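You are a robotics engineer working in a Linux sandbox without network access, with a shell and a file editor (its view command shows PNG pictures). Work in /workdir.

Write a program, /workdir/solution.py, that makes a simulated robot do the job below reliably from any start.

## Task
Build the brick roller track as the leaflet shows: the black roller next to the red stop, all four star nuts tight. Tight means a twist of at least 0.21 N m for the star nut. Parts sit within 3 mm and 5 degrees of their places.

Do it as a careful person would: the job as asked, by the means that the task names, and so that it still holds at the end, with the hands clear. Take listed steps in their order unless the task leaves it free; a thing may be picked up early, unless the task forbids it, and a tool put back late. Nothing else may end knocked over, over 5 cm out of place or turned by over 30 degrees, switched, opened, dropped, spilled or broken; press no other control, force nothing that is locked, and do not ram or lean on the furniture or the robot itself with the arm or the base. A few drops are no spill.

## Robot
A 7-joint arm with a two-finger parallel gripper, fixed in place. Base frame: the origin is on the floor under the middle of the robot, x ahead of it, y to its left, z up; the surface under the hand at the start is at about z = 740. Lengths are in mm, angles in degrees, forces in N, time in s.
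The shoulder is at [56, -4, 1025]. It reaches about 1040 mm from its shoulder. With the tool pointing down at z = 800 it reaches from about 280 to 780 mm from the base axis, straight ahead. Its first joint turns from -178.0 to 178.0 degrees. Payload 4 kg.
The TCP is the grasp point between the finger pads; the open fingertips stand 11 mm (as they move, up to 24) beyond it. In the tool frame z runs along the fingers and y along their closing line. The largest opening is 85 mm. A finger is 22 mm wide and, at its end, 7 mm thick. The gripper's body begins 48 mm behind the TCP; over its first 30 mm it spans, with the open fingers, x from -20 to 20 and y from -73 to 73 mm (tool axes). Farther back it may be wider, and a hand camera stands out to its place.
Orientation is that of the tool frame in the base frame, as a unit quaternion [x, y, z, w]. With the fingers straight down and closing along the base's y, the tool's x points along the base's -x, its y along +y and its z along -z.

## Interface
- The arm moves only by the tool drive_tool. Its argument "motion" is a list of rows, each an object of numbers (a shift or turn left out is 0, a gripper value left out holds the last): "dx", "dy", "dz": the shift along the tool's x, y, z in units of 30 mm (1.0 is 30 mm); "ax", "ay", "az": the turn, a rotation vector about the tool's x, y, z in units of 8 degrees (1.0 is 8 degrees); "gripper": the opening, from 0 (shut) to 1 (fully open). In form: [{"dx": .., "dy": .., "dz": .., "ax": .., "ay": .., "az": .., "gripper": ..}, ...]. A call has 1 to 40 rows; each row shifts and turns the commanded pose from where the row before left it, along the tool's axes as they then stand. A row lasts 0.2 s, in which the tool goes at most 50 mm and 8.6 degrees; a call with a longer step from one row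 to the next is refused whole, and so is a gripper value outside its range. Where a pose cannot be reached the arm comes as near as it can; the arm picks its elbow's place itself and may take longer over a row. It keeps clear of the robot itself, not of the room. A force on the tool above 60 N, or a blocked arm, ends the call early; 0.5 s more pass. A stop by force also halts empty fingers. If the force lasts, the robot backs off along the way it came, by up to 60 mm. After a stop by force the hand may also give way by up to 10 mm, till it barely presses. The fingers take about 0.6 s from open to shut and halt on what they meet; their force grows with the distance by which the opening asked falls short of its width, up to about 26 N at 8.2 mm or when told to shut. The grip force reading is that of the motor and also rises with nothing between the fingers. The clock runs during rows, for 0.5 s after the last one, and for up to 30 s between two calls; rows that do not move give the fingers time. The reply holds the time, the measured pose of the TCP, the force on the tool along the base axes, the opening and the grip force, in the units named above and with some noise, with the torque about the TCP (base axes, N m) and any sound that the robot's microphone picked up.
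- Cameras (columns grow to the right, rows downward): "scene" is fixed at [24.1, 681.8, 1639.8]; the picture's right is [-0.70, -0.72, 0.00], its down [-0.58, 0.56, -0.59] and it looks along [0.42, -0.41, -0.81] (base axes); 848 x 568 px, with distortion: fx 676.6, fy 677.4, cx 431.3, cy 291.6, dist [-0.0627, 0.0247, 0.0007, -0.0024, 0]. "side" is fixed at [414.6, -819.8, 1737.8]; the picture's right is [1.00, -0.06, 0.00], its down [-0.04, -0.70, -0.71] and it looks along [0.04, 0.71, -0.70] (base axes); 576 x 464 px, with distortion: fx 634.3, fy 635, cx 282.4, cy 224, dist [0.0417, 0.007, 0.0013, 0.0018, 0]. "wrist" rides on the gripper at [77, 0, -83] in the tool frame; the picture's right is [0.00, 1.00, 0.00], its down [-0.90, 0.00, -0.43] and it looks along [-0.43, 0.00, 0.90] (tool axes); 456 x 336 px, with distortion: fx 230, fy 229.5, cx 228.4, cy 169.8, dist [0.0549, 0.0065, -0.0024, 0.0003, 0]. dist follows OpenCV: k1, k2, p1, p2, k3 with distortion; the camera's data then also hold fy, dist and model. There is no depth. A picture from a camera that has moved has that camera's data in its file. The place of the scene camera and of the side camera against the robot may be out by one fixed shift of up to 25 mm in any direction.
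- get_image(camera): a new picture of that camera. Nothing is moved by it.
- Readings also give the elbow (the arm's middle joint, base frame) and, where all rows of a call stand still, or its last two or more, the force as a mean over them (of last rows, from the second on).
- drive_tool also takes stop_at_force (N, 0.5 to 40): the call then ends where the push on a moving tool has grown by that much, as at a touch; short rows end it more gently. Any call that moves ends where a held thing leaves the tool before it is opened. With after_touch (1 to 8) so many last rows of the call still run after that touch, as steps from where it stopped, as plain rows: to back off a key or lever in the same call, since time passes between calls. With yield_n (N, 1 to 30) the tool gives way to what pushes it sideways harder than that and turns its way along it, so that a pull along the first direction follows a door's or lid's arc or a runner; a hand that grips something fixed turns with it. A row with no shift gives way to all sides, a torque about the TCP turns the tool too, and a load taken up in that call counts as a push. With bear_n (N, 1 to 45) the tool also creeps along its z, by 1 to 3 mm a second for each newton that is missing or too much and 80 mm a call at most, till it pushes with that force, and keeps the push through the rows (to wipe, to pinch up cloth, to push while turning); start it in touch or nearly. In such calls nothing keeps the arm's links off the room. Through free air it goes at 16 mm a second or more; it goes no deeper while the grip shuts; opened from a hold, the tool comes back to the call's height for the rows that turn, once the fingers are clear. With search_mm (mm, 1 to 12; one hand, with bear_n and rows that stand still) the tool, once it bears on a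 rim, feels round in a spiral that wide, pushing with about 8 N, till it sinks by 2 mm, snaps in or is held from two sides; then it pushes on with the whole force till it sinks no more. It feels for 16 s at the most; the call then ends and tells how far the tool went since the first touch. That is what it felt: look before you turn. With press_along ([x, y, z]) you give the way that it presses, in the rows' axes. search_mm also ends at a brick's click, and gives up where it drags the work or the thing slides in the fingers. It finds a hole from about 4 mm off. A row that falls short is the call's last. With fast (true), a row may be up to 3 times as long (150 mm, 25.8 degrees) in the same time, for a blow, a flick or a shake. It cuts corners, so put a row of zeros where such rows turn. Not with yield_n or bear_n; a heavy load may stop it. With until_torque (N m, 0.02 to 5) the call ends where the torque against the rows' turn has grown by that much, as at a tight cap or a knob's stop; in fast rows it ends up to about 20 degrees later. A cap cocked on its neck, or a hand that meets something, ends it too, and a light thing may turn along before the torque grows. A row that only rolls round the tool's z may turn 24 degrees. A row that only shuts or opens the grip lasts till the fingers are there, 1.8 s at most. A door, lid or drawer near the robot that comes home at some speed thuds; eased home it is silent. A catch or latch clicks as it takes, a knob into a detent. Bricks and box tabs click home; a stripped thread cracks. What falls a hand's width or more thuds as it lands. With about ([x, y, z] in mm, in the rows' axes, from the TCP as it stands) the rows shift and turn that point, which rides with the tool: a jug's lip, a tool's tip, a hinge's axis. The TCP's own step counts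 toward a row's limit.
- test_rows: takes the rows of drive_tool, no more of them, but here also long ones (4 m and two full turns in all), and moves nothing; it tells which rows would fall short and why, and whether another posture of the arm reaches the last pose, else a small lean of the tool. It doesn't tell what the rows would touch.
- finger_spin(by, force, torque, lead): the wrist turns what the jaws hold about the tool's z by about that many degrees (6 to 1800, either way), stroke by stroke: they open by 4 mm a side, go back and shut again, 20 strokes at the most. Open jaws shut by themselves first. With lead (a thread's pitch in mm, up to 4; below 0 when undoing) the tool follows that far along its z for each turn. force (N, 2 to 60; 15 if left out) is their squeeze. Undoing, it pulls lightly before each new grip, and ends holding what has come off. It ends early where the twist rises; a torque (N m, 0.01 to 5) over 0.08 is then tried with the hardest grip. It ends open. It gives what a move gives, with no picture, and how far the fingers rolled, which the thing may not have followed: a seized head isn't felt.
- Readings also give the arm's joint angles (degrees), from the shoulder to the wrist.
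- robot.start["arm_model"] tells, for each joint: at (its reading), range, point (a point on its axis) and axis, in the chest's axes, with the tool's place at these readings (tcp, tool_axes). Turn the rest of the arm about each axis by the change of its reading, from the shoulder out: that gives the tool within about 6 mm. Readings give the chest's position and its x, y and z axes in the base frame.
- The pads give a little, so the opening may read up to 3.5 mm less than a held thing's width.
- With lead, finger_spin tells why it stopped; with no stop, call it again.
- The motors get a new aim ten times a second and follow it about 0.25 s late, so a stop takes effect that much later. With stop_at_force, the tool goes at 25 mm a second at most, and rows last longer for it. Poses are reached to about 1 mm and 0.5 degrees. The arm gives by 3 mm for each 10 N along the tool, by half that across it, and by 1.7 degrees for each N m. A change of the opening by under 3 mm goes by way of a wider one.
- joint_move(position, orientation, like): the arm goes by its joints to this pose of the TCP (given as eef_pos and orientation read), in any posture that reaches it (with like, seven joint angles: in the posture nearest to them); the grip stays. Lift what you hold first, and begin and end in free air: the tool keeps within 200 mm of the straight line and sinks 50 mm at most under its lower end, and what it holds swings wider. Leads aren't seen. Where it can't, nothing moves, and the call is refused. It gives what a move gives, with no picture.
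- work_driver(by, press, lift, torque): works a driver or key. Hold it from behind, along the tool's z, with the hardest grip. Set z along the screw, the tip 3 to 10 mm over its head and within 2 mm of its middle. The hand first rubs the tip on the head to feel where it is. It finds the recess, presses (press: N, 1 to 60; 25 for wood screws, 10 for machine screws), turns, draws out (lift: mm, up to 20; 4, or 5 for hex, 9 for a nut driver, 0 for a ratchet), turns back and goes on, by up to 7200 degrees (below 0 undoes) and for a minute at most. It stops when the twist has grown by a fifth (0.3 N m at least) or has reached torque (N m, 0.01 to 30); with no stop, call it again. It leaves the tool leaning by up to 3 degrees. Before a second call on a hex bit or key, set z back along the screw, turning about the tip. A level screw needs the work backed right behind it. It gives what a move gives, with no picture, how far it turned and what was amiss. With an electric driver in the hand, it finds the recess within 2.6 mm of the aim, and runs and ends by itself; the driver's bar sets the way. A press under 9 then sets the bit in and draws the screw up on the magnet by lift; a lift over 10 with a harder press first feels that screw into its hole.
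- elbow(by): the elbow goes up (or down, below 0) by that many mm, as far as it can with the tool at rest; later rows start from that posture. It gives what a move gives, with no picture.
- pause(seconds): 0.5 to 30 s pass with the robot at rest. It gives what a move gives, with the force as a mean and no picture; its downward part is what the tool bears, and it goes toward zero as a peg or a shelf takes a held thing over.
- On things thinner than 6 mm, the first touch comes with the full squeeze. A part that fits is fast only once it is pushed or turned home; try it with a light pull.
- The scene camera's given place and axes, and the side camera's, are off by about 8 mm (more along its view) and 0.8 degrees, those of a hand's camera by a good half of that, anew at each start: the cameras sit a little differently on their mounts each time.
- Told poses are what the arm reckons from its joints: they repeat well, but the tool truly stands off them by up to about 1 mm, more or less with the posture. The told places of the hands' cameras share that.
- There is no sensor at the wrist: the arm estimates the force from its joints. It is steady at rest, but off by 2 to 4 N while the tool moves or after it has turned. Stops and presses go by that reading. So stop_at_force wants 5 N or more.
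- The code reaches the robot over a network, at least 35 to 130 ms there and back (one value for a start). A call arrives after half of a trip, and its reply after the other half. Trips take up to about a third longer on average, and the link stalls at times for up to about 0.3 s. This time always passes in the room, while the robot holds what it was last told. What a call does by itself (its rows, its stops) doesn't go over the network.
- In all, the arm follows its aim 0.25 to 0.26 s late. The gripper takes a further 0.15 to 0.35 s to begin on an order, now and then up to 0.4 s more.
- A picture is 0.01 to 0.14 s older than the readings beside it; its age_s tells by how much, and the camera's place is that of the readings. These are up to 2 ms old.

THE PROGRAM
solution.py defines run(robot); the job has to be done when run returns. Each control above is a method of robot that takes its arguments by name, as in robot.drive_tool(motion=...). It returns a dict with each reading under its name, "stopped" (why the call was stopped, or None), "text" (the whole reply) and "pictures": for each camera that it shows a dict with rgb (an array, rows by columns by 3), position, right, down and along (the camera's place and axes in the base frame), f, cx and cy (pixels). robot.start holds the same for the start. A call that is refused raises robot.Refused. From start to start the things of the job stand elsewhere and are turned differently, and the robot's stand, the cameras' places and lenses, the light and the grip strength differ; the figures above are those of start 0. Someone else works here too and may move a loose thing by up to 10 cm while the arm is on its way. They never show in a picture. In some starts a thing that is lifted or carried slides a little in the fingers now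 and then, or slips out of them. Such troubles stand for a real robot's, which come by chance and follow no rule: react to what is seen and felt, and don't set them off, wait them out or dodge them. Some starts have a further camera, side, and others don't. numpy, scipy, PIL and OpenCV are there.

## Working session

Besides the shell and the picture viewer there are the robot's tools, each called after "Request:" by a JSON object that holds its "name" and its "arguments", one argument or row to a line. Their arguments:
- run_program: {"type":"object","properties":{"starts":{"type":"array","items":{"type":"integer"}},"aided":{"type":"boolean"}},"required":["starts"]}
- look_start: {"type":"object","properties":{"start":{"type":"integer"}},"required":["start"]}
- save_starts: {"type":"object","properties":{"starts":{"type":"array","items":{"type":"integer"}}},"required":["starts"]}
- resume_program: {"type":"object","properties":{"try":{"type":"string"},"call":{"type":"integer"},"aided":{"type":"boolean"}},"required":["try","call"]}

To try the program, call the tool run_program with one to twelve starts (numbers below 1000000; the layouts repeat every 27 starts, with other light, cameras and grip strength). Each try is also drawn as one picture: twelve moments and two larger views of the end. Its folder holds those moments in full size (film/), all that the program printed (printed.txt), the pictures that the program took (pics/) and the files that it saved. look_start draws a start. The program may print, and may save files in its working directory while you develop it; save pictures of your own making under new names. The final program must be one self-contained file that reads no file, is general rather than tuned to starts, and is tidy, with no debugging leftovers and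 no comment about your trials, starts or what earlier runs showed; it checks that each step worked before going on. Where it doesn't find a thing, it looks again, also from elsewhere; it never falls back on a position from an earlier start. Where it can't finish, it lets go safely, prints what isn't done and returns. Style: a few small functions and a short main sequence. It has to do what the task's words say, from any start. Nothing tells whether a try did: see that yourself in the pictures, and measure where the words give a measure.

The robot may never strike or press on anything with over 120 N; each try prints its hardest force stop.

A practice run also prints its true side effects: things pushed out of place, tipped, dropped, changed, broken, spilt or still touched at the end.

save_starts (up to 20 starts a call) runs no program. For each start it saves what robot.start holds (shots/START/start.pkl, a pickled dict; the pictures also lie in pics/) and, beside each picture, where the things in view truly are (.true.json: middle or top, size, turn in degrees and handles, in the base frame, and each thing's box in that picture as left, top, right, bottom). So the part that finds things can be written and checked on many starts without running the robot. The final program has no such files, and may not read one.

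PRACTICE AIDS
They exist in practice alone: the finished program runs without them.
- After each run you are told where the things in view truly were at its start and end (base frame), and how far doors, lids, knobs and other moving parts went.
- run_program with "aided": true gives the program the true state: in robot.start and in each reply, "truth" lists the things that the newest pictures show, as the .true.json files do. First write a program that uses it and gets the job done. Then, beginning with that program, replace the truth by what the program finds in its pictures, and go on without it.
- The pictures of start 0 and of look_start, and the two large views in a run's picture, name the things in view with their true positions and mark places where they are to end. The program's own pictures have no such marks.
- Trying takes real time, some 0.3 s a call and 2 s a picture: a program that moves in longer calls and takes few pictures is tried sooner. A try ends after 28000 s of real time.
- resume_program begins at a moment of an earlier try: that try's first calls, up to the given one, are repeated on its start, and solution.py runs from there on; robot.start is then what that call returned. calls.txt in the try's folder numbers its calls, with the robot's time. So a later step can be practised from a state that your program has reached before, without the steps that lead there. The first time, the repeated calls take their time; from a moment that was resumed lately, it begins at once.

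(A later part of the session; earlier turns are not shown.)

```bash
cd /workdir; cat src/p6_nuts.py src/p7_main.py; cd dev; cat t29.py; cat ev.sh tr.sh
```

```text
# ------------------------------------------------------------------ the star nuts

PITCH = 1.25
STROKE = 90  # a lobe and a half, so that a picture tells whether the nut turned along
THREAD = 7  # how far over its seat a nut rests on the thread's start


def stroke_poses(bench, nut, at):
    """The hand's poses from the start to the end of a stroke round a nut that stands there."""
    others = bench.obstacles(nut)
    for tilt, aside in product(range(10, 51, 5), (0, 15, -15)):
        hand = grasps(nut, UP, [tilt])[0].hand
        first = bearing(at) + aside + STROKE / 2 - np.degrees(np.arctan2(hand[1, 0], hand[0, 0]))
        poses = [frame(at, (0, 0, first - angle)) @ hand for angle in np.linspace(0, STROKE, 13)]
        if all(hand_fits(pose, NUT.size[1] + PLAY, others, 40, 2) for pose in poses[::3]):
            return poses
    raise Trouble("the hand cannot turn a nut on its stud")


def stroke(arm, poses, height):
    """Turns the nut on from this height over its seat, with the hardest grip, and swings back open."""
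    heights = np.maximum(height - np.linspace(0, PITCH * STROKE / 360, len(poses)), 0)
    turn = [raised(pose, h) for pose, h in zip(poses, heights)]
    arm.aim = arm.pose
    arm.follow([turn[0], 0, *turn[1:]])
    if abs(arm.width - NUT.size[1]) > 4:
        raise Trouble("the star nut is not between the fingers")
    arm.follow([NUT.size[1] + PLAY, *turn[-2::-1]])
    return heights[-1]


def see_nut(arm, bench, nut, poses):
    """Measures the nut from above the end and the start of a stroke."""
    views = []
    for turn in (poses[::-1], poses):
        travel(arm, bench, raised(turn[0], 40), NUT.size[1] + PLAY, turn)
        views.append(arm.look())
    if fit_nut(views, nut, (3, 3, 4, 0, 0, 10)) < 0.3:
        raise Trouble("the star nut is not on its stud")


def tighten(arm, bench, seat):
    """Turns the nut over this seat till the fingers slip round it, and checks that it is down on the rail."""
    seat = bench.bed.pose @ seat
    nut = min((part for part in bench.seated if part.kind is NUT), key=lambda part: apart(part.pose, seat))
    see_nut(arm, bench, nut, stroke_poses(bench, nut, seat[:3, 3]))
    height, turn = np.clip(nut.pose[2, 3] - seat[2, 3], 0, THREAD), np.nan
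    nut.pose[2, 3] = seat[2, 3]
    poses = stroke_poses(bench, nut, nut.pose[:3, 3])
    if not arm.correct(raised(poses[0], height), 15, stop_at_force=12):
        raise Trouble("the fingers met something over the star nut")
    for _ in range(45):
        height = stroke(arm, poses, height)
        if height < PITCH / 2 and fit_nut([arm.look()], nut, (1, 1, 0, 0, 0, 10)) > 0.25:
            before, turn = turn, twist(nut.pose)[5]
            if abs((turn - before + 30) % 60 - 30) < 10:
                break
    else:
        raise Trouble("the star nut does not come tight")
    see_nut(arm, bench, nut, poses)
    if nut.pose[2, 3] - seat[2, 3] > 3:
        raise Trouble("the star nut sticks before it is down")

# ------------------------------------------------------------------ the job

TRIES = 10


def steps():
    """The leaflet's steps, each as its name, its function and what that takes."""
    for kind, seats in SEATS.items():
        for number, seat in enumerate(seats, 1):
            name = f"{kind.name} {number}"
            yield name, mount, kind, seat, kind is ROLLER and number == 1
            if kind is NUT:
                yield f"tightening {name}", tighten, raised(seat, -THREAD)
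            if kind is NUT or kind is PLATE and number == 1:
                yield f"measuring the bed after {name}", locate_bed


def free_hand(arm, bench):
    """Puts down what the hand holds and lifts the hand off the work."""
    if arm.load and arm.width > 5:
        thing, others = arm.load, bench.obstacles(arm.load)
        arm.rise(30, 10, rest=2, stop_at_force=20)
        up = nearest_axis((arm.pose @ arm.hold)[2, :3])
        for drop, place in product((0, 8, 25), free_places(bench, thing, [up])):
            if hand_fits(raised(place, drop) @ inv(arm.hold), arm.width + 8, others, 30, 1):
                return set_down(arm, bench, raised(place, drop))
    elif arm.load:
        bench.loose.remove(arm.load)
    let_go(arm, max([60] + [headroom(thing.kind, thing.pose) for thing in bench.loose if apart(thing.pose, arm.pose) < 99]))


def persist(arm, bench, step, *arguments):
    """Does the step; after trouble it frees the hand, looks at everything anew and tries again."""
    for bench.setbacks in range(TRIES):
        try:
            if bench.setbacks:
                free_hand(arm, bench)
            if bench.setbacks or missing(bench) and not bench.seated:
                look_again(arm, bench)
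            return step(arm, bench, *arguments)
        except Trouble as trouble:
            print("Trouble:", trouble)
    with suppress(Trouble):
        free_hand(arm, bench)
    raise Trouble("too many tries")


def first_look(arm):
    for attempt in range(3):
        try:
            return explore(arm, attempt)
        except Trouble as trouble:
            print("Trouble:", trouble)
    raise Trouble("the work was not found")


def run(robot):
    arm, todo = Arm(robot), list(steps())
    try:
        bench = first_look(arm)
        while todo:
            persist(arm, bench, *todo[0][1:])
            todo.pop(0)
    except Trouble as trouble:
        print(f"Stopped ({trouble}). Not done:", ", ".join(step[0] for step in todo))
    else:
        with suppress(Trouble):
            unwind(arm, bench.obstacles())
        print("The track is built.")
"""axial offsets of rollers, right after placing and at the end"""
import pickle,sys,glob,numpy as np
from harness import *
for run in sys.argv[1:]:
    D=pickle.load(open(f'/workdir/runs/{run}/rec.pkl','rb'))
    def offs(truth):
        P=sorted([t for t in truth if 'side plate' in t['name']],key=lambda t:t['centre'][0])
        B=[t for t in truth if t['name']=='track bed']
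        if not B: return None
        b=B[0]; yaw=np.radians(b.get('turn',b.get('turned',0)) if 'turn' in b or 'turned' in b else b['yaw'])
        R=[t for t in truth if 'roller' in t['name'] and abs(t['centre'][2]-778)<2]
        if len(R)<5: return None
        out=[]
        for t in sorted(R,key=lambda t:t['centre'][1]):
            d=np.subtract(t['centre'][:2],b['centre'][:2]); out.append(-np.sin(yaw)*d[0]+np.cos(yaw)*d[1])
        return np.round(out,1)
    seq=[(r['step'],offs(r['truth'])) for r in D['rec'] if r['truth']]
    seq=[s for s in seq if s[1] is not None]
    if seq: print(run,seq[0][0],seq[0][1],'|',seq[-1][0],seq[-1][1])
# ev.sh RUN [pattern] : events of a run
grep -E "^DROP|^DRAG|^TIP|^SHIFT|^STEP|^TROUBLE|SIGHT|  lie |^  #" /workdir/runs/$1/log.txt | awk '/^  #/{n=$1;next} /^STEP/{s=$0;f=0;next} {t=$0; sub(/TROUBLE in [a-z_]* /,"T:",t); sub(/ from \[[^]]*\]/,"",t); gsub(/  +/," ",t); gsub(/\[ /,"[",t); if(t!=l&&t!="T:practice drop"){if(!f)print s; f=1; print " "n,substr(t,1,110)}; l=t}'
# tr.sh RUN_startN : the troubles of a run with step and call number
awk '/^STEP/{s=$0} /^  #/{n=$1} /^TROUBLE/{t=$0; sub(/TROUBLE in [a-z_]* /,"",t); if(t!=l||n!=m)print s,n,substr($0,12,70); l=t;m=n}' /workdir/runs/$1/log.txt
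```

```bash
cd /workdir/dev; R=$(for s in 54 55 56 57 58 59 60 61 62 63 64 65; do echo 043_start$s; done); python3 t29.py $R; for r in $R; do echo "== $r"; sh ev.sh $r | grep -v " lie " | head -14; done
```

```text
043_start54 keeper bar 1 [-1. -1. -1.  0.  0.] | measuring the bed after star nut 4 [-1. -0.  0.  1.  2.]
043_start55 keeper bar 1 [ 0.8 -0.1  0.   0.1  0.2] | measuring the bed after star nut 4 [-0.2 -0.1  0.   0.1  0.2]
043_start56 keeper bar 1 [-1. -0. -1.  0. -1.] | measuring the bed after star nut 4 [-1. -0. -1. -1. -1.]
043_start57 keeper bar 1 [-0.2 -0.1  1.   1.1  1.2] | measuring the bed after star nut 4 [-1.2 -0.1  0.   0.1  0.2]
043_start58 keeper bar 1 [-0.8 -0.9  0.  -0.1 -0.2] | measuring the bed after star nut 4 [-0.8 -0.9  0.   0.9  0.8]
043_start59 keeper bar 1 [-1. -0. -1. -1. -1.] | measuring the bed after star nut 4 [-0. -0.  0.  0.  0.]
043_start60 keeper bar 1 [-0.8 -0.9  0.  -0.1  0.8] | measuring the bed after star nut 4 [-0.8 -0.9  0.  -0.1  0.8]
043_start61 keeper bar 1 [ 0.6 -0.2 -0.  -0.9 -1.7] | measuring the bed after star nut 4 [ 1.6  0.8  1.   0.2 -0.7]
043_start62 keeper bar 1 [-0.2 -0.1 -1.  -0.9 -0.8] | measuring the bed after star nut 4 [-0.2 -0.1 -0.  -0.9 -0.8]
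043_start63 keeper bar 1 [-0. -0.  1.  0.  0.] | measuring the bed after star nut 4 [-0. -0.  1.  0.  0.]
043_start64 keeper bar 1 [-0.8 -0.9  0.   0.9  0.8] | measuring the bed after star nut 4 [ 1. -0.  0.  0. -1.]
043_start65 keeper bar 1 [-0.2 -0.1  0.   0.1  0.2] | measuring the bed after star nut 4 [-0.2 -0.1  0.   0.1  0.2]
== 043_start54
STEP 135 roller 1
 #147 T:stopped in row 1: the held thing left the tool; the commanded pose is now the measured one
 #186  SIGHT 28s roller q0.77 [404. 303. 756.] [0. 0. 1.]
== 043_start55
== 043_start56
== 043_start57
STEP 72 side plate 1
 #108  SIGHT 19s guide rail q0.88 [551. -34. 748.] [0. 0. 1.]
== 043_start58
STEP 344 spacer 3
 #348 T:the spacer is not where it was seen
 #387  SIGHT 48s spacer q0.89 [645. 586. 750.] [0. 0. 1.]
== 043_start59
STEP 230 roller 5
 #239 T:stopped in row 5: the held thing left the tool; the commanded pose is now the measured one
 #277  SIGHT 33s roller q0.85 [455. 146. 758.] [0. 0. 1.]
== 043_start60
STEP 343 spacer 3
 #347 T:the spacer is not where it was seen
 #386  SIGHT 40s spacer q0.95 [495. 787. 750.] [0. 0. 1.]
STEP 791 star nut 4
 #803 T:stopped in row 13: the held thing left the tool; the commanded pose is now the measured one
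 #842  SIGHT 180s star nut q0.77 [657. -3. 750.] [0. -0. -1.]
 #857 SHIFT_TO star nut [656. -3. 750.] up [0. -0. -1.] -> (array([470., -320., 756.]), array([0. , -0.98, 0.17]))
== 043_start61
== 043_start62
STEP 276 keeper bar 2
 #276 SHIFT_TO keeper bar [503. 687. 745.] up [0. 0. 1.] -> (array([477., 432., 745.]), array([0., 0., 1.]))
STEP 334 spacer 2
 #336 T:the spacer is not where it was seen
 #375  SIGHT 46s spacer q0.87 [608. 463. 750.] [0. 0. 1.]
STEP 808 star nut 4
 #820 T:stopped in row 12: the held thing left the tool; the commanded pose is now the measured one
 #858  SIGHT 181s star nut q0.83 [610. -18. 752.] [0. 0.66 0.75]
== 043_start63
STEP 297 spacer 1
 #301 T:the spacer is not where it was seen
 #342  SIGHT 49s spacer q0.87 [331. -46. 751.] [0. 0. 1.]
== 043_start64
STEP 528 star nut 2
 #534 T:the arm fell short of its way
== 043_start65
```

View /workdir/runs/043_start56/film.png

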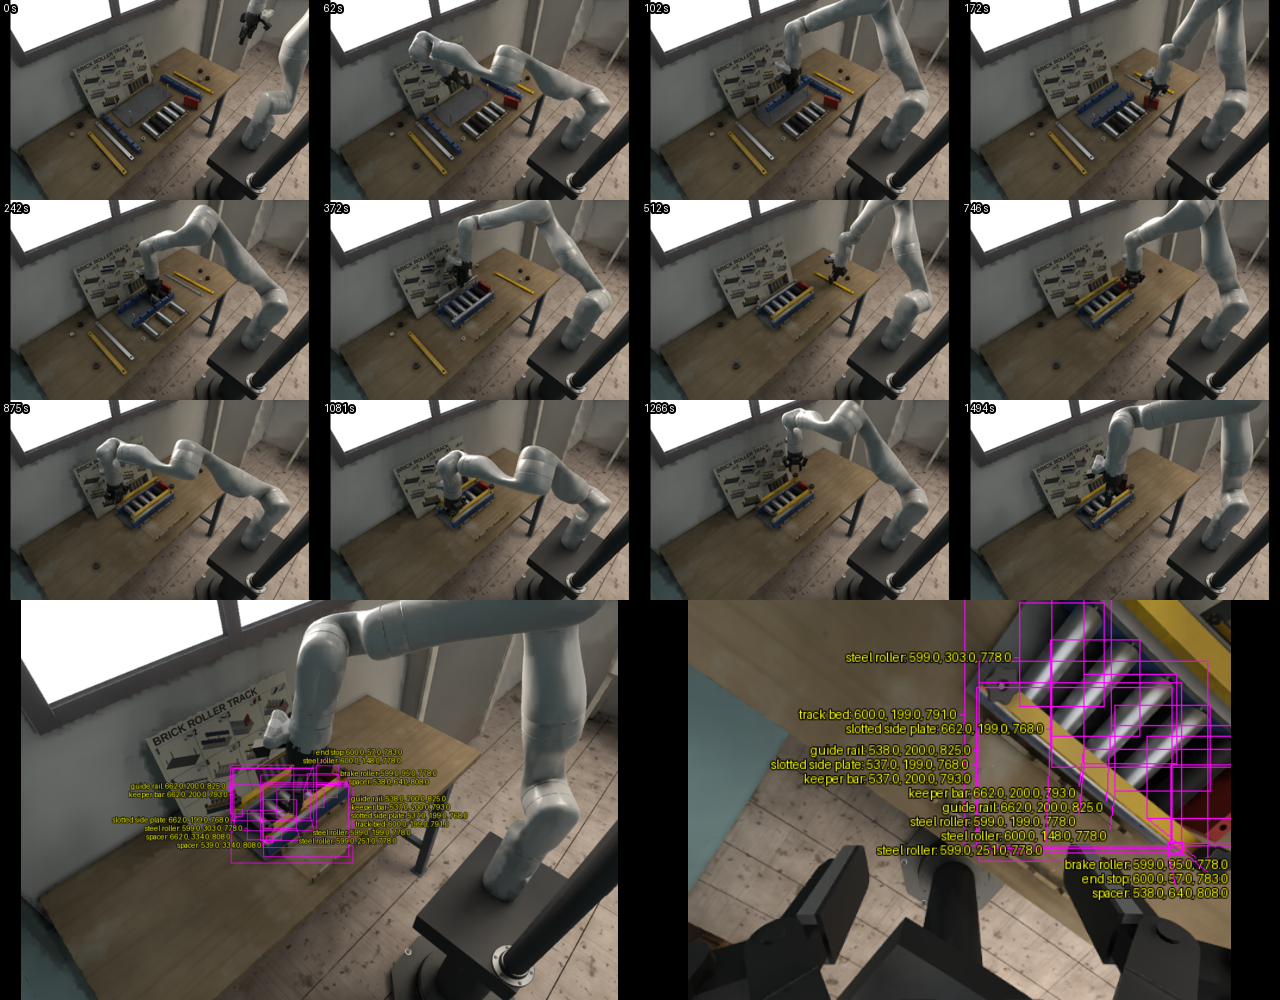

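```bash
cd /workdir/dev; cat lg.sh; sh lg.sh 043_start64 526 542 | cut -c1-260; cat ../src/p4_plan.py
```

```text
# lg.sh RUN FROM TO : compact log between two call numbers
awk -v a=$2 -v b=${3:-99999} '/^  #/{n=substr($1,2)+0} n>=a&&n<=b' /workdir/runs/$1/log.txt | sed -e 's/ T\[[^]]*\]//' -e 's/j\[[^]]*\]//' -e 's/  */ /g' -e 's/\[ /[/g' -e 's/,//g' -e "s/{'stop_at_force': /SF/" -e 's/: the force on the tool.*//' | cut -c1-150
 #527 17 t791 [498.0 314.6 944.0] F[-0.4 3.0 -1.5] w85.1 
 fit bed q0.71 d [0.9 -0.5 -0. 0. 0. -0.1] at [549.4 284.8 744. ] -89.4 err [0.4 -0.2 0. ]
STEP 528 star nut 2
 plan 0.0s star nut [589.48 804.28 749.5 ] cost -25 tilt 50/50 swing 0 head -125/-209 hold [-7.17 -0. 19.13]
 #530 24 t797 [585.9 794.9 852.8] F[-0.6 2.5 -0.2] w44.5 
 fit nut hand q0.89 d [-0.5 -2.8 0. 0. 0. 25.1] at [589. 801.5 749.5] 19.6 err []
 #532 6 t798 [586.9 791.2 801.8] F[0.1 4.2 -0.2] w44.5 
 fit nut hand q0.92 d [0.1 0.4 0. 0. 0. 1. ] at [589.1 801.9 749.5] 20.6 err []
 #534 5 t800 [585.7 790.0 790.4] F[1.0 -1.3 -0.8] w44.5 SF12} 
TROUBLE in pick the arm fell short of its way
TROUBLE in fetch the arm fell short of its way
 #535 1 t801 [585.5 790.0 790.2] F[0.5 -1.2 -1.0] w44.5 
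 #536 1 t802 [585.5 790.1 790.3] F[0.0 -1.1 -1.5] w52.4 
 #537 4 t804 [586.0 791.3 885.5] F[0.9 0.4 2.5] w52.4 
UNWIND
 #538 4 t805 [557.5 758.4 1050.1] F[0.8 1.1 -1.6] w52.4 
 #539 joint_move t808 [500.0 592.7 1034.1] F[-1.2 -0.6 -0.2] w52.4 
 #540 joint_move t810 [379.5 375.2 1008.3] F[-1.9 -1.1 -0.8] w52.4 
 #541 15 t814 [442.1 -177.5 1078.9] F[-1.2 -1.7 0.3] w85.1 

# ------------------------------------------------------------------ the bench and ways across it

class Bench:
    """All that is known to stand on the table."""

    def __init__(self, bed, top, room):
        self.bed, self.top, self.room = bed, top, room
        self.loose, self.seated, self.rack = [], [], []
        self.cleared = []  # the neighbours that were moved aside for the part in hand
        self.setbacks = 0  # of the step in hand

    def whim(self):
        """A chance cost, so that a choice that keeps failing is not made again and again."""
        return 10 * max(0, self.setbacks - 1) * random()

    @property
    def track(self):
        return [self.bed, *self.seated]

    def parts(self, without=None):
        return solids_of(thing for thing in self.track + self.loose if thing is not without)

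    def obstacles(self, without=None):
        return [self.top, *self.room, *self.rack, *self.parts(without)]


def hand_clearance(hand, opening, solids):
    return clearance(solids, apply(hand, hand_points(round(opening))))


def drawn_in(hand, radius=REACH, always=False):
    """The pose moved level till it is in reach and the wrist no farther out than this, or always just so far."""
    x, y, z = wrist_of(hand) - SHOULDER
    out, radius = np.array([x, y, 0]), min(radius, np.sqrt((REACH - 2) ** 2 - z ** 2))
    return frame(unit(out) * radius - out) @ hand if always or norm(out) > radius else hand


def routes(start, goal, solids, points):
    """Ways up, across and down on which these points of hand and load stay clear, over the studs if they can."""
    room = min(12, *(clearance(solids, apply(pose, points)) - 1 for pose in (start, goal)))
    for level, radius in product((860, 900, 950, 1010, 1060, 825, 790, 0), (None, 560, 440)):
        first, last = (drawn_in(raised(pose, max(0, level - apply(pose, points)[:, 2].min())))
                       for pose in (start, goal))
        stops = [first, last, goal]
        if radius:
            inner = path(drawn_in(first, radius), drawn_in(last, radius), long_way=True)
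            stops[1:1] = drawn_in(first, radius), drawn_in(inner[len(inner) // 2], radius, always=True), inner[-1]
        onward = [pose for a, b in zip(stops, stops[1:]) for pose in path(a, b, long_way=True)]
        poses = path(start, first) + onward
        if all(in_reach(pose) for pose in onward) and all(
                clearance(solids, apply(pose, points)) > room
                for a, b in zip([start, *poses], poses) for pose in path(a, b, 20)):
            yield [b for a, b in zip([start, *poses], poses) if not np.allclose(a, b)] or [goal]


def unwind(arm, solids):
    """Lifts the hand and takes the arm by its joints into the posture of rest, on a clear one of a few ways."""
    with suppress(Trouble):
        arm.go(drawn_in(raised(arm.aim, max(0, 1050 - arm.aim[2, 3]))))
    now, points = np.array(arm.reading["joint angles"]), arm.points()
    rest = np.array([np.clip(bearing(wrist_of(arm.pose)), -20, 50), 20, 0, 90, 0, 60, 0])

    def way(leading, step):
        stops = now, np.where(np.isin(range(1, 8), leading), rest, now), rest
        return [angles for a, b in zip(stops, stops[1:])
                for angles in np.linspace(a, b, int(np.ceil(np.abs(b - a).max() / step)) + 1)[1:]]

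    leading = max(([], [5, 6, 7], [4, 5, 6], [1, 2, 3, 4], [2, 4], [2]), key=lambda joints: min(
        [15] + [clearance(solids, apply(arm.pose_at(angles), points)) for angles in way(joints, 5)]))
    for angles in way(leading, 40):
        arm.move_joints(angles)


def travel(arm, bench, goal, opening=None, onward=()):
    """Takes the hand and its load to the goal by a clear way, into a posture from which it reaches the onward poses."""
    solids, points = bench.obstacles(arm.load), arm.points(opening or 0)
    for unwound in (False, True):
        if unwound:
            unwind(arm, solids)
        arm.aim = arm.pose
        for poses in islice(routes(arm.aim, goal, solids, points), 8):
            if arm.can_follow([*poses, *onward]):
                return arm.follow(poses, opening, rest=2)
    raise Trouble("no clear way for the hand")


# ------------------------------------------------------------------ choosing a grasp

# The hand's pose in the part's frame; a swing is a turn that closing gives the part, and a rough grasp may turn it any way.
Grasp = namedtuple("Grasp", "cost hand width swing rough", defaults=(0, False))
QUARTER_TURNS = Rotation.create_group("O").as_matrix()
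PLAY = 12  # how much wider than a part the fingers open


def turned(rotation):
    pose = np.eye(4)
    pose[:3, :3] = rotation
    return pose


def grip_frames(thing, up):
    """Frames in the part with z toward "up" and y along a possible closing line, with its size in them."""
    kind = thing.kind
    if kind in (SPACER, NUT) and abs(up[2]) > 0.7:
        flip = frame(turn=(0 if up[2] > 0 else 180, 0, 0))
        return [(flip @ frame(turn=(0, 0, yaw)), kind.size) for yaw in range(0, 360, 15)]
    best = max(rotation[:, 2] @ up for rotation in QUARTER_TURNS)
    frames = [(turned(r), np.abs(r.T @ kind.size)) for r in QUARTER_TURNS if r[:, 2] @ up > best - 1e-6]
    return [(pose, size) for pose, size in frames if size[1] < OPEN - PLAY]


def grasps(thing, up, tilts, swings=(0,)):
    """Grasps from the side "up", with the pads low on the part."""
    found = []
    for (pose, (length, width, height)), tilt in product(grip_frames(thing, up), tilts):
        sin, cos = np.sin(np.radians(abs(tilt))), np.cos(np.radians(tilt))
        deepest = 15 if thing.kind is NUT else min(height - 2, 24)
        for shift, depth in product((0, 8, -8, 16, -16, 24) if length > 40 else (0, 4), (deepest, deepest - 4)):
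            centre = (-shift, 0, height / 2 - depth + 10 * cos + 11 * sin)
            hand = pose @ hand_at(centre, 0, tilt) @ frame((0, 0, 10 - fingertip(width)))
            x, _, z = apply(inv(hand) @ pose, (15 - length / 2, 0, height / 2))
            blind = x - 77 > 0.12 * (z + 83)  # the camera would not see the far hole
            cost = (abs(tilt - 10) / 2 + abs(shift) * (0.7 if length > 40 else 8) - 3 * depth
                    + blind * (5 if thing.kind is PLATE else 22))
            found += [Grasp(cost + 3 * abs(swing), hand, width, swing) for swing in swings if depth > 6]
    return sorted(found, key=lambda grasp: grasp.cost)


def rough_grasps(thing):
    """Grasps round a small part from any side, however it lies."""
    size = norm(thing.kind.size[1:])
    return [Grasp(tilt, inv(thing.pose) @ hand_at(thing.pose[:3, 3] + 6 * UP, yaw, tilt) @ frame((0, 0, 8 - fingertip(size))),
                  size, rough=True) for tilt, yaw in product(range(10, 66, 10), range(0, 360, 20))]


def on_end(thing):
    return abs(thing.pose[2, 0]) > 0.7 and thing.kind.size[0] > 40


def hand_for(thing, grasp):
    """The hand's pose and opening for taking the thing where it lies."""
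    swung = frame(turn=(0, 0, grasp.swing)) @ thing.pose
    swung[:3, 3] = thing.pose[:3, 3]
    return swung @ grasp.hand, grasp.width + PLAY + abs(grasp.swing) + 24 * on_end(thing)


def hand_fits(hand, opening, solids, lift, room):
    """Whether the hand can come straight down to this pose from that height."""
    return (hand[2, 2] < -0.4 and in_reach(hand, 4) and in_reach(raised(hand, lift), 2)
            and all(hand_clearance(raised(hand, h), opening, solids) > room for h in (0, 12, lift / 2, lift)))


def headroom(kind, pose):
    """How far the hand has to rise from a part in this pose to be clear of it."""
    return max(LOOK, (kind.points @ pose[2, :3]).max() + 50)


def strain(hand):
    """The cost of a pose for the wrist."""
    return (roll_of(hand) / 45) ** 2 + 130 * max(0, hand[2, 2] + 0.7)


def plan(bench, thing, options, goals, lift):
    """The best of these grasps with which the thing can be taken and put at one of the goals, and that goal."""
    others = bench.obstacles(thing)
    options = sorted(options, key=lambda grasp: grasp.cost + strain(hand_for(thing, grasp)[0]) + bench.whim())
    for room, grasp in product((1.5, 0.2), options):
        hand, opening = hand_for(thing, grasp)
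        if hand_fits(hand, opening, others + thing.solids * (not grasp.swing), headroom(thing.kind, thing.pose), room) and (
                not grasp.swing or clearance(others[1:], apply(hand @ inv(grasp.hand), thing.kind.points)) > 3):
            for goal in sorted(goals, key=lambda goal: roll_of(goal @ grasp.hand) > 110):
                if hand_fits(goal @ grasp.hand, grasp.width + 8, others, lift, room):
                    return grasp, goal
    return None


def alike(kind, pose):
    """The poses in which a part of this kind sits just as in the given one."""
    spins = range(0, 360, 20 if kind in (SPACER, NUT) else 180)
    rolls = (0, 10, -10, 20, -20, 30, -30) if kind is ROLLER else (0,) if kind in (PLATE, NUT) else (0, 180)
    return [pose @ frame(turn=(0, 0, spin)) @ frame(turn=(roll, 0, 0)) for roll in rolls for spin in spins]


def tops(thing):
    """The directions in the thing that may point up in the track, and do not point down now if there is a choice."""
    return [UP] if thing.kind in (PLATE, NUT) else [top for top in (UP, -UP) if top @ thing.pose[2, :3] > -0.3]


def upright_grasps(thing, tilts=range(0, 66, 5), swings=(0,)):
    """The grasps with which the thing can be set down the right way up."""
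    return sorted((grasp for top in tops(thing) for grasp in grasps(thing, top, tilts, swings)), key=lambda grasp: grasp.cost)


def on_the_table(bench, points, margin=25):
    return (np.abs(points - bench.top.pose[:3, 3]) < bench.top.half - margin)[:, :2].all()


def place_cost(bench, thing, pose, room):
    """Roomy places within easy reach are the best, if they are not near another part that has to be got out."""
    crowding = sum(max(0, 500 - apart(pose, other.pose)) for other in bench.loose if other.astray and other is not thing)
    return (abs(norm(pose[:2, 3] - SHOULDER[:2]) - 520) + crowding) / 10 - room + bench.whim()


def free_places(bench, thing, ups):
    """Poses for the thing on the bare table, with one of these of its directions up; the best first."""
    others, found = bench.obstacles(thing)[1:], []
    for up, radius, angle, yaw in product(ups, range(360, 721, 40), range(-66, 76, 7), range(10, 360, 20)):
        pose = lying(thing.kind, up, SHOULDER[:2] + polar(radius, angle), angle + yaw)
        placed = apply(pose, thing.kind.points[::5])
        if on_the_table(bench, placed) and (room := clearance(others, placed)) > 12:
            found.append((place_cost(bench, thing, pose, room), pose))
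    return [pose for _, pose in sorted(found, key=lambda entry: entry[0])]


def is_handy(bench, thing, pose, options):
    """Whether one of these grasps would fit if the thing lay there."""
    solids = bench.obstacles(thing) + moved(pose, thing.kind.solids)
    return any(hand_fits(pose @ grasp.hand, grasp.width + PLAY, solids, headroom(thing.kind, pose), 1.5)
               for grasp in options)


def handy_places(bench, thing, ups, options):
    return list(islice((pose for pose in free_places(bench, thing, ups) if is_handy(bench, thing, pose, options[:12])), 150))


def nearest_axis(direction):
    return max(np.vstack([np.eye(3), -np.eye(3)]), key=lambda axis: axis @ direction)


def moves_toward_upright(bench, thing):
    """Sets of grasps, places and the height to clear there that would make the thing easier to take, the best first.

    A plate or stop that has fallen over is stood on its end. A spacer or nut is turned toward upright
    as far as the hand can, and tips over when it is let go. Failing that, a part is laid where there is room.
    """
    kind, up, top = thing.kind, thing.pose[2, :3], tops(thing)[0]
    face, options = nearest_axis(up), grasps(thing, up, range(-15, 66, 5))
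    if up @ top > (0.7 if kind in (KEEPER, RAIL) else 0.3) or on_end(thing):
        swings = range(-40, 41, 8) if kind.size[0] > 90 and up @ top > 0.9 else (0,)
        yield upright_grasps(thing, swings=swings), handy_places(bench, thing, tops(thing), upright_grasps(thing, [10])), 30
    elif kind.size[0] > 40:
        if kind in (PLATE, STOP):
            stands = handy_places(bench, thing, [ALONG, -ALONG], upright_grasps(thing, [45]))
            yield grasps(thing, up, range(35, 56, 5)), stands, kind.size[0] / 2 + 50
        yield options, handy_places(bench, thing, [face], grasps(thing, face, [45])), 30
    else:
        side, lean = nearest_axis(up * (1, 1, 0)), np.degrees(np.arccos(max(up @ top, -1)))
        for turn, drop in ((100, 0), (85, 0), (70, 0), (70, 10), (55, 15)):
            if turn < lean + 10:
                places = free_places(bench, thing, [polar(1, lean - turn) @ (top, side)])[:90]
                yield options, [raised(place, drop) for place in places], 30
    if kind.size[0] < 40:
        yield rough_grasps(thing), [raised(place, 4) for place in free_places(bench, thing, [up])[:90]], 30


def way_to_tip(bench, thing):
    """For a bar that lies on its narrow side on the table: a grasp, and a pose for it aside and higher up."""
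    if thing.kind in (KEEPER, RAIL) and abs(thing.pose[2, 1]) > 0.9 and thing.pose[2, 3] < TABLE + 16:
        ends = [raised(thing.pose @ frame(24 * side * UP), 7) for side in (1, -1)]
        ends = [end for end in ends if clearance(bench.obstacles(thing)[1:], apply(end, thing.kind.points)) > 20]
        return plan(bench, thing, grasps(thing, thing.pose[2, :3], range(0, 46, 5)), ends, 30)
    return None


def better_place(bench, thing):
    """A grasp and a place on the table from where the thing is easier to take, or None."""
    return next(filter(None, (plan(bench, thing, *move) for move in moves_toward_upright(bench, thing))), None)


def ways_out(bench, thing):
    """The level shifts by which the thing can be drawn without meeting anything, the best first."""
    others, points, found = bench.obstacles(thing)[1:], apply(thing.pose, thing.kind.points), []
    least = min(clearance(others, points), 3) - 1
    sections = np.array_split(points[np.argsort(thing.kind.points[:, 0])], 8)
    yaw = np.degrees(np.arctan2(*thing.pose[1::-1, 0]))
    for length, angle in product((15,) if can_roll(thing) else (25, 50, 80, 120), range(0, 360, 18)):
        way = np.r_[polar(length, yaw + angle), 0]
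        rooms = [clearance(others, points + share * way) for share in np.linspace(0.1, 1, 10)]
        if min(rooms) > least and on_the_table(bench, points + way):
            room = (rooms[-1] + np.mean([clearance(others, section + way) for section in sections])) / 2
            found.append((place_cost(bench, thing, frame(way) @ thing.pose, room), way))
    return [way for _, way in sorted(found, key=lambda entry: entry[0]) if not on_end(thing)]


def way_to_drag(bench, thing, ways):
    """A pose of the shut hand on top of the thing, and its way for the first of these shifts that it can make."""
    others, half = bench.obstacles(thing), thing.kind.size[0] / 2
    for way in ways:
        way = way * (2 if can_roll(thing) else 1)
        for tilt, along, yaw in product(range(0, 61, 15), (0, 0.4, -0.4, 0.9, -0.9), range(0, 360, 30)):
            spot = apply(thing.pose, ALONG * along * half)
            top = next(h for h in range(60, -1, -1) if clearance(thing.solids, (spot + h * UP)[None]) < 1)
            hand = hand_at(spot + (top + 11 * np.sin(np.radians(tilt))) * UP, yaw, tilt) @ frame((0, 0, -fingertip(0)))
            if roll_of(hand) < 110 and all(hand_fits(frame(share * way) @ hand, 0, others, 40, 2) for share in (0, 0.5, 1)):
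                return hand, way
    return None
```

```bash
cd /workdir; cat src/p2_vision.py; awk 'length>120' dev/prog.py | wc -l; awk '{print length}' dev/prog.py | sort -n | tail -1; python3 -m pyflakes dev/prog.py 2>&1 | head
```

```text
# ------------------------------------------------------------------ pictures

def log_colour(rgb):
    """The logarithms of red to green and of blue to green."""
    log = np.log(rgb + 6)
    return log[..., ::2] - log[..., 1:2]


def ramp(values, low, high):
    return np.clip((values - low) / (high - low), 0, 1).astype(np.float32)


def tool_pose(reading):
    return frame(reading["eef_pos"], Rotation.from_quat(reading["orientation"]).as_rotvec(degrees=True))


class Camera:
    """What is known of the wrist camera: its seat on the hand and the wood's colour in it."""

    def __init__(self, start):
        picture = start["pictures"]["wrist"]
        axes = Rotation.from_matrix(np.transpose([picture[k] for k in ("right", "down", "along")]))
        self.mount = inv(tool_pose(start)) @ frame(picture["position"], axes.as_rotvec(degrees=True))
        self.wood = None

    def learn_wood(self, views):
        """Takes the wood's colour from the warmer half of what lies on the table's level ahead."""
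        ahead = np.dstack([*np.meshgrid(np.linspace(480, 780, 40), np.linspace(-250, 650, 90)), np.full((90, 40), TABLE)])
        colours = np.vstack([sample(log_colour(v.rgb), v.pixels(ahead))[sample(v.clear, v.pixels(ahead)) > 0.9]
                             for v in views])
        warmth = colours[:, 0] - colours[:, 1]
        self.wood = np.median(colours[warmth > np.percentile(warmth, 40)], 0)


class View:
    """A wrist picture with the hand's pose; a close one is of a part in the hand."""

    def __init__(self, camera, picture, hand, opening, close=False):
        self.camera, self.picture, self.hand, self.close = camera, picture, hand, close
        self.rgb, self.maps = np.float32(picture["rgb"]), {}
        self.clear = np.pad(np.ones(np.subtract(self.rgb.shape[:2], 6), np.float32), 3)
        self.clear = self.beside(moved(hand, fingers(opening)), 2)  # where no finger is

    @property
    def pose(self):
        return self.hand @ self.camera.mount

    def pixels(self, points):
        q, lens = apply(inv(self.pose), points), self.picture
        x, y = (np.clip(q[..., i] / np.maximum(q[..., 2], 1), -3, 3) for i in (0, 1))
        k1, k2, p1, p2, _ = lens["dist"]
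        r2 = x * x + y * y
        scale = 1 + k1 * r2 + k2 * r2 * r2
        return np.stack([lens["f"] * (x * scale + 2 * p1 * x * y + p2 * (r2 + 2 * x * x)) + lens["cx"],
                         lens["fy"] * (y * scale + 2 * p2 * x * y + p1 * (r2 + 2 * y * y)) + lens["cy"]], -1)

    def beside(self, solids, margin=0):
        """The clear pixels that show none of the solids."""
        clear = self.clear.copy()
        for solid in solids:
            outline = self.pixels(corners(solid._replace(half=solid.half + margin)))
            cv2.fillConvexPoly(clear, cv2.convexHull(outline.round().astype(np.int32)), 0)
        return clear

    def colour(self, name):
        """How much each pixel is of that colour, from 0 to 1; "light" is plain brightness."""
        if not self.maps:
            tint = log_colour(self.rgb) - self.camera.wood
            wooden = tint[norm(tint, axis=-1) < 0.1]
            red, blue = np.moveaxis(tint - (np.median(wooden, 0) if len(wooden) > 5000 else 0), -1, 0)
            cool = 3 * blue - 1.9 * red
            green = self.rgb[..., 1].astype(np.uint8)
            light = np.float32((green + 6.0) / (cv2.medianBlur(green, 71) + 6.0))
            grey = np.minimum(ramp(cool, 0.1, 0.85), ramp(cool, 1.8, 1.25))
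            greyish, wood = ramp(grey, 0, 0.4), ramp(np.hypot(red, blue), 0.16, 0.06)
            self.maps = dict(blue=ramp(cool, 1.0, 2.0), yellow=ramp(cool, -0.4, -1.4), red=ramp(red, 0.12, 0.42),
                             grey=grey, white=ramp(light, 0.9, 1.6) * greyish, wood=wood, other=1 - wood, light=light, log=np.log(self.rgb[..., 1] + 6),
                             black=ramp(green / np.average(green, weights=wood + 1e-4), 0.8, 0.45) * greyish)
        return self.maps[name]


def sample(image, pixels):
    pixels = pixels.astype(np.float32)
    return cv2.remap(image, pixels[..., 0], pixels[..., 1], cv2.INTER_LINEAR)


# ------------------------------------------------------------------ fitting a part to pictures

def outline_in_sight(outline, eye, others):
    points, along, first, second = outline.transpose(1, 0, 2)
    rim = ((eye - points) * first).sum(1) * ((eye - points) * second).sum(1) < 0
    return np.stack([points, along, first + second])[:, rim & in_sight(eye, points, others)]


def edges_in_sight(view, thing, others, gleam=False):
    """Of the outlines and then the marks: the points, their directions and the way their map falls, and that map."""
    kind, eye = thing.kind, apply(inv(thing.pose), view.pose[:3, 3])
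    others, marks = moved(inv(thing.pose), others), kind.marks
    if can_roll(thing):
        marks = BARREL if kind is SPACER else GLEAM if gleam else marks
    yield outline_in_sight(kind.outline, eye, others), kind.colour
    if kind is NUT and thing.astray:
        yield outline_in_sight(BOSS, eye, [*others, box((0, 0, 3.5), (26, 26, 10))]), "yellow"
    points, along, bright, face = marks.transpose(1, 0, 2)
    facing = (unit(eye - points) * face).sum(1) > 0.35
    yield np.stack([points, along, -bright])[:, facing & in_sight(eye, points, others)], "log" if kind is NUT else "light"


def views_of(views, things, others=()):
    """Each view with each thing, and those edges of the thing that are in sight there."""
    return [(view, thing, list(edges_in_sight(view, thing, [*others, *solids_of(t for t in things if t is not thing)])))
            for view, thing in product(views, things)]


def find_edges(view, thing, edges, colour, reach):
    """Rows of: model point, pixels per mm across the edge, offset of the edge seen, placed by colour."""
    pose = thing.pose
    points = apply(pose, edges[0])
    pixels = view.pixels(points)
    slope = np.stack([view.pixels(points + step) - pixels for step in np.eye(3) / 10], -1) * 10
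    tangent, outward = (np.einsum("nij,nj->ni", slope, v @ pose[:3, :3].T) for v in edges[1:])
    across = unit(tangent[:, ::-1] * (1, -1))
    across *= np.sign((across * outward).sum(1, keepdims=True))
    steps = np.arange(-reach - 1.5, reach + 1.6, 0.5)
    line = pixels[:, None] + steps[:, None] * across[:, None]
    steps = steps[2:-2]

    def falls(image):
        profile = sum(sample(image, line + k * unit(tangent)[:, None]) for k in (-1, 0, 1)) / 3
        return profile[:, :-4] - profile[:, 4:]

    def centre(weight):
        return (weight * steps).sum(1) / (weight.sum(1) + 1e-9)

    fall = np.maximum(falls(view.colour(colour)), 0)
    if thing.astray and colour == "grey":  # it may lie on other grey parts
        contrast = falls(view.colour("log"))
        fall += np.clip(-contrast if thing.kind is NUT else np.abs(contrast), 0, 0.4)
    peak = steps[np.argmax(fall * np.exp(-0.5 * (steps / reach) ** 2), 1)]
    weight = fall ** 2 * (np.abs(steps - peak[:, None]) < 1.6)
    offset = centre(weight)
    for _ in range(3 * view.close):  # where nothing crowds an edge, the plain picture places it best
        offset = centre((falls(view.rgb) ** 2).sum(-1) * np.exp(-0.5 * ((steps - offset[:, None]) / 1.5) ** 2))
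    offset[(weight.max(1) < 0.15 ** 2) | (np.abs(peak) > reach)] = np.nan
    seen = sample(view.clear, line)[:, len(steps) // 2 - 1:len(steps) // 2 + 6].min(1) > 0.9
    by_colour = np.full(len(points), colour not in ("light", "log") and not view.close)
    return np.c_[points, np.einsum("ni,nij->nj", across, slope), offset, by_colour][seen]


def motion_slopes(edges, pivot):
    """How the edges' pixels move with small shifts and turns about the pivot's axes."""
    slope, arm = edges[:, 3:6] @ pivot[:3, :3], apply(inv(pivot), edges[:, :3])
    return np.c_[slope, np.radians(np.cross(arm, slope))]


def edges_found(view, thing, groups, reach):
    return np.vstack([np.zeros((0, 8))] + [find_edges(view, thing, edges, colour, reach)
                                           for edges, colour in groups if edges.size])


def robust_step(slopes, offsets, reach, done=0):
    """Least squares that outliers do not sway; each unknown is held to about 1 from where it began."""
    step = np.zeros(slopes.shape[1])
    for tolerance in np.geomspace(reach, reach / 4, 8):
        weighted = slopes.T / (1 + ((offsets - slopes @ step) / tolerance) ** 2) ** 2
        step = np.linalg.solve(weighted @ slopes + np.eye(len(step)), weighted @ offsets - done)
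    return step


def nudge(thing, pivot, change):
    thing.pose = pivot @ frame(change[:3], change[3:6]) @ inv(pivot) @ thing.pose


LEVEL = (20, 20, 0, 0, 0, 10)
RESTING = (20, 20, 1, 0, 0, 10)
FREE = (20, 20, 20, 20, 20, 20)
BLUR = 0.5  # pixels by which a colour's outline may seem wider or narrower
CAMERA_SLACK = (5, 5, 5, 1, 1, 1)
ARM_SLACK = (0.6, 0.6, 0.6, 0.07, 0.07, 0.07)


def fit(views, thing, slack=LEVEL, reaches=(6, 4, 3, 2, 2), others=(), pivot=None, riders=()):
    """Moves the thing with its riders, as far as its slack about the pivot lets it, onto their edges in the views.

    Returns the share of edges that agree.
    """
    pairs = views_of(views, [thing, *riders], others)
    pivot = frame(thing.pose[:3, 3]) if pivot is None else pivot
    slack, done = np.r_[slack, BLUR], np.zeros(7)
    for reach in reaches:
        edges = np.vstack([edges_found(*pair, reach) for pair in pairs])
        found = edges[~np.isnan(edges[:, 6])]
        if len(found) < 10:
            return 0.0
        slopes = np.c_[motion_slopes(found, pivot), found[:, 7]] * slack
        step = robust_step(slopes, found[:, 6], reach, done)
        done[:6] += step[:6]
        for part in (thing, *riders):
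            nudge(part, pivot, step * slack)
        pivot = pivot @ frame((step * slack)[:3])
    return float((np.abs(found[:, 6] - slopes @ step) < 1).sum() / len(edges))


def calibrate(views, things):
    """Corrects the camera's seat and the things' places together, allowing for the arm's error in each view."""
    pairs, slack = views_of(views, things), np.r_[LEVEL, BLUR]
    for reach in (6, 4, 3, 2, 2):
        rows = []
        for view, thing, groups in pairs:
            found = edges_found(view, thing, groups, reach)
            own = np.c_[motion_slopes(found, frame(thing.pose[:3, 3])), found[:, 7]] * slack
            rows.append(np.c_[found[:, 6], -motion_slopes(found, view.pose) * CAMERA_SLACK,
                              np.kron([t is thing for t in things], own),
                              np.kron([v is view for v in views], motion_slopes(found, view.hand) * ARM_SLACK)])
        rows = np.vstack(rows)
        rows = rows[~np.isnan(rows[:, 0])]
        step = robust_step(rows[:, 1:], rows[:, 0], reach)
        views[0].camera.mount = views[0].camera.mount @ frame(*np.split(step[:6] * CAMERA_SLACK, 2))
        for thing, change in zip(things, step[6:6 + 7 * len(things)].reshape(-1, 7)):
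            nudge(thing, frame(thing.pose[:3, 3]), change * slack)


def fit_nut(views, nut, slack=LEVEL):
    """Fits a star nut whose turn is not known."""
    tries = [Thing(NUT, nut.pose @ frame(turn=(0, 0, yaw))) for yaw in (0, 15, 30, 45)]
    scores = [fit(views, thing, slack, (5, 4, 3, 2, 2)) for thing in tries]
    nut.pose = tries[np.argmax(scores)].pose
    return max(scores)


def marks_agree(views, thing, others):
    """The share of the thing's marks that the views show, or a half where they would not show any."""
    offsets = np.concatenate([edges_found(view, thing, list(edges_in_sight(view, thing, others, gleam=True))[1:], 2)[:, 6]
                              for view in views])
    return (np.sum(np.abs(offsets) < 1.2) + 4) / (len(offsets) + 8)


def fit_lie(views, thing, others):
    """Fits a part that may lie on any side or lean on something; a long one may also lie farther along."""
    def best_of(guesses):
        tries = []
        for guess in guesses:
            tried = replace(thing, pose=guess)
            for slack, handicap in ((RESTING, 0), (FREE, 0.07)):
                agreement = fit(views, tried, slack, (10, 6, 4, 3, 2), others)
                if kind is ROLLER:
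                    tried.pose = tried.pose @ frame(turn=(-np.degrees(np.arctan2(*tried.pose[2, 1:3])), 0, 0))
                tries.append((0.7 * agreement + 0.3 * marks_agree(views, tried, others) - handicap, tried.pose))
        return max(tries, key=lambda entry: entry[0] + 0.04 * (lowest(kind, entry[1]) < TABLE + 2))

    kind, at = thing.kind, thing.pose[:2, 3]
    lift = lowest(kind, thing.pose) - TABLE
    lifts = (lift, 0) if 2 < lift < 15 else (lift,)
    yaws = np.degrees(np.arctan2(*thing.pose[1::-1, 0])) + np.arange(0, 360, 180 if kind.size[0] > 40 else 40)
    pitches = (0, 20) if kind is ROLLER else (0,)
    agreement, thing.pose = best_of([thing.pose] + [raised(lying(kind, up, at, yaw), lift) @ frame(turn=(0, pitch, 0))
                                                    for up, yaw, pitch, lift in product(kind.ups, yaws, pitches, lifts)])
    if kind.size[0] > 200 and agreement > 0.3:
        rolled = [thing.pose @ frame(turn=(roll, 0, 0)) for roll in range(0, 360, 90)]
        agreement, thing.pose = best_of(raised(pose, lowest(kind, thing.pose) - lowest(kind, pose)) for pose in rolled)
        agreement, thing.pose = best_of(thing.pose @ frame(ALONG * along) for along in range(-52, 53, 13))
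    return agreement


# ------------------------------------------------------------------ searching the table

CELL = 2.0
LEAFLET_WIDTH = 420
GRID = np.stack(np.meshgrid(np.arange(150, 1150, CELL), np.arange(-700, 1100, CELL), indexing="ij"), -1)


def mosaic(views, colour, height, known=()):
    """A top-down map of a colour at this height above the table, with the known solids left out."""
    points = np.dstack([GRID, np.full(GRID.shape[:2], TABLE + height)])
    total, weights = 0, 1e-6
    for view in views:
        pixels = view.pixels(points)
        weight = sample(view.beside(known), pixels) * unit(view.pose[:3, 3] - points)[..., 2] ** 8
        total, weights = total + weight * sample(view.colour(colour), pixels), weights + weight
    return (total / weights).astype(np.float32)


def template(length, width, yaw):
    """Plus over a part's footprint and minus over a band around it."""
    reach = int(np.hypot(length, width) / 2 / CELL) + 8
    cells = np.arange(-reach, reach + 1) * CELL
    points = np.stack(np.meshgrid(cells, cells, [0], indexing="ij"), -1)[:, :, 0]
    outside = distance(box((0, 0, 0), (length, width, 999), width / 2 * (length < 40), (0, 0, yaw)), points)
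    inner, band = outside < -1, (outside > 4) & (outside < 13)
    return (inner / inner.sum() - band / band.sum()).astype(np.float32)


def candidates(views, kind, allowed=True, up=UP, lift=0, colour=None, known=()):
    """Places on or over the table where the views show something like this kind in this lie, the likeliest first."""
    length, width, height = np.abs(lying(kind, up)[:3, :3]) @ kind.size
    level = lift + (height - 3 if length < 40 else height / 2 + 3 * (kind is ROLLER))
    image = mosaic(views, colour or kind.colour, level, known)
    yaws = np.arange(0, 180, 450 / length) if length > 40 else [0]
    score, turn = np.full(image.shape, -1, np.float32), np.zeros(image.shape)
    for yaw in yaws:
        response = cv2.filter2D(image, -1, template(length, width, yaw))
        turn[response > score] = yaw
        score = np.maximum(score, response)
    score *= allowed
    for _ in range(40):
        cell = np.unravel_index(score.argmax(), score.shape)
        if score[cell] < 0.25:
            return
        yield float(score[cell]), Thing(kind, raised(lying(kind, up, GRID[cell], turn[cell]), lift))
        around = box((*GRID[cell], TABLE), (length * 1.2 + 16, width * 1.2 + 16, 9), turn=(0, 0, turn[cell]))
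        score[distance(around, np.dstack([GRID, GRID[..., 0] * 0 + TABLE])) < 0] = -1


def run_of(flags, start):
    """The first and last index of the run of true flags around the start, bridging small gaps."""
    flags = cv2.morphologyEx(flags.astype(np.uint8)[None], cv2.MORPH_CLOSE, np.ones((1, 15)))[0]
    gaps = np.r_[-1, np.flatnonzero(flags == 0), len(flags)]
    return gaps[gaps < start].max() + 1, gaps[gaps > start].min() - 1


def find_room(views, bed):
    """The table's top, and as solids the wall behind it and the leaflet that stands behind the bed."""
    wood = mosaic(views, "wood", 0)
    xs, ys = GRID[:, 0, 0], GRID[0, :, 1]
    x, y = bed.pose[:2, 3]
    row, column = np.searchsorted(xs, x), np.searchsorted(ys, y)
    beside = (np.abs(ys - y) > 300) & (np.abs(ys - y) < 520)
    front, back = xs[list(run_of(np.percentile(wood[:, beside], 65, axis=1) > 0.5, row))]
    share = np.percentile(wood[(xs > front + 10) & (xs < back - 10)], 75, axis=0)
    right, left = ys[list(run_of((share > 0.5) | (np.abs(ys - y) < 400), column))]
    fall = -np.gradient(np.median(wood[:, np.abs(ys - y) < 120], 1))
    foot = xs[np.argmax(fall * (xs > x + 70) * (xs < x + 160))]
    paper = 0.5 - wood[(xs > foot + 3) & (xs < foot + 15)].mean(0)
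    pattern = np.pad(np.ones(int(LEAFLET_WIDTH / CELL)), 6, constant_values=-3)
    match = np.where(np.abs(ys - y) < 250, np.convolve(paper, pattern, "same"), -np.inf)
    leaflet = frame((foot, ys[match.argmax()], TABLE), (0, 16, 0))
    top = box(((front + back) / 2, (right + left) / 2, TABLE - 25), (back - front, left - right, 50))
    wall = box((back + 50, y, 1300), (100, 3000, 1200))
    hung = box((back - 25, y, 1500), (50, 3000, 880))  # room for whatever stands out from the wall
    return top, [*moved(leaflet, [box((15, 0, 150), (30, LEAFLET_WIDTH + 6, 310))]), wall, hung]

18
152
python3.13: No module named pyflakes
```

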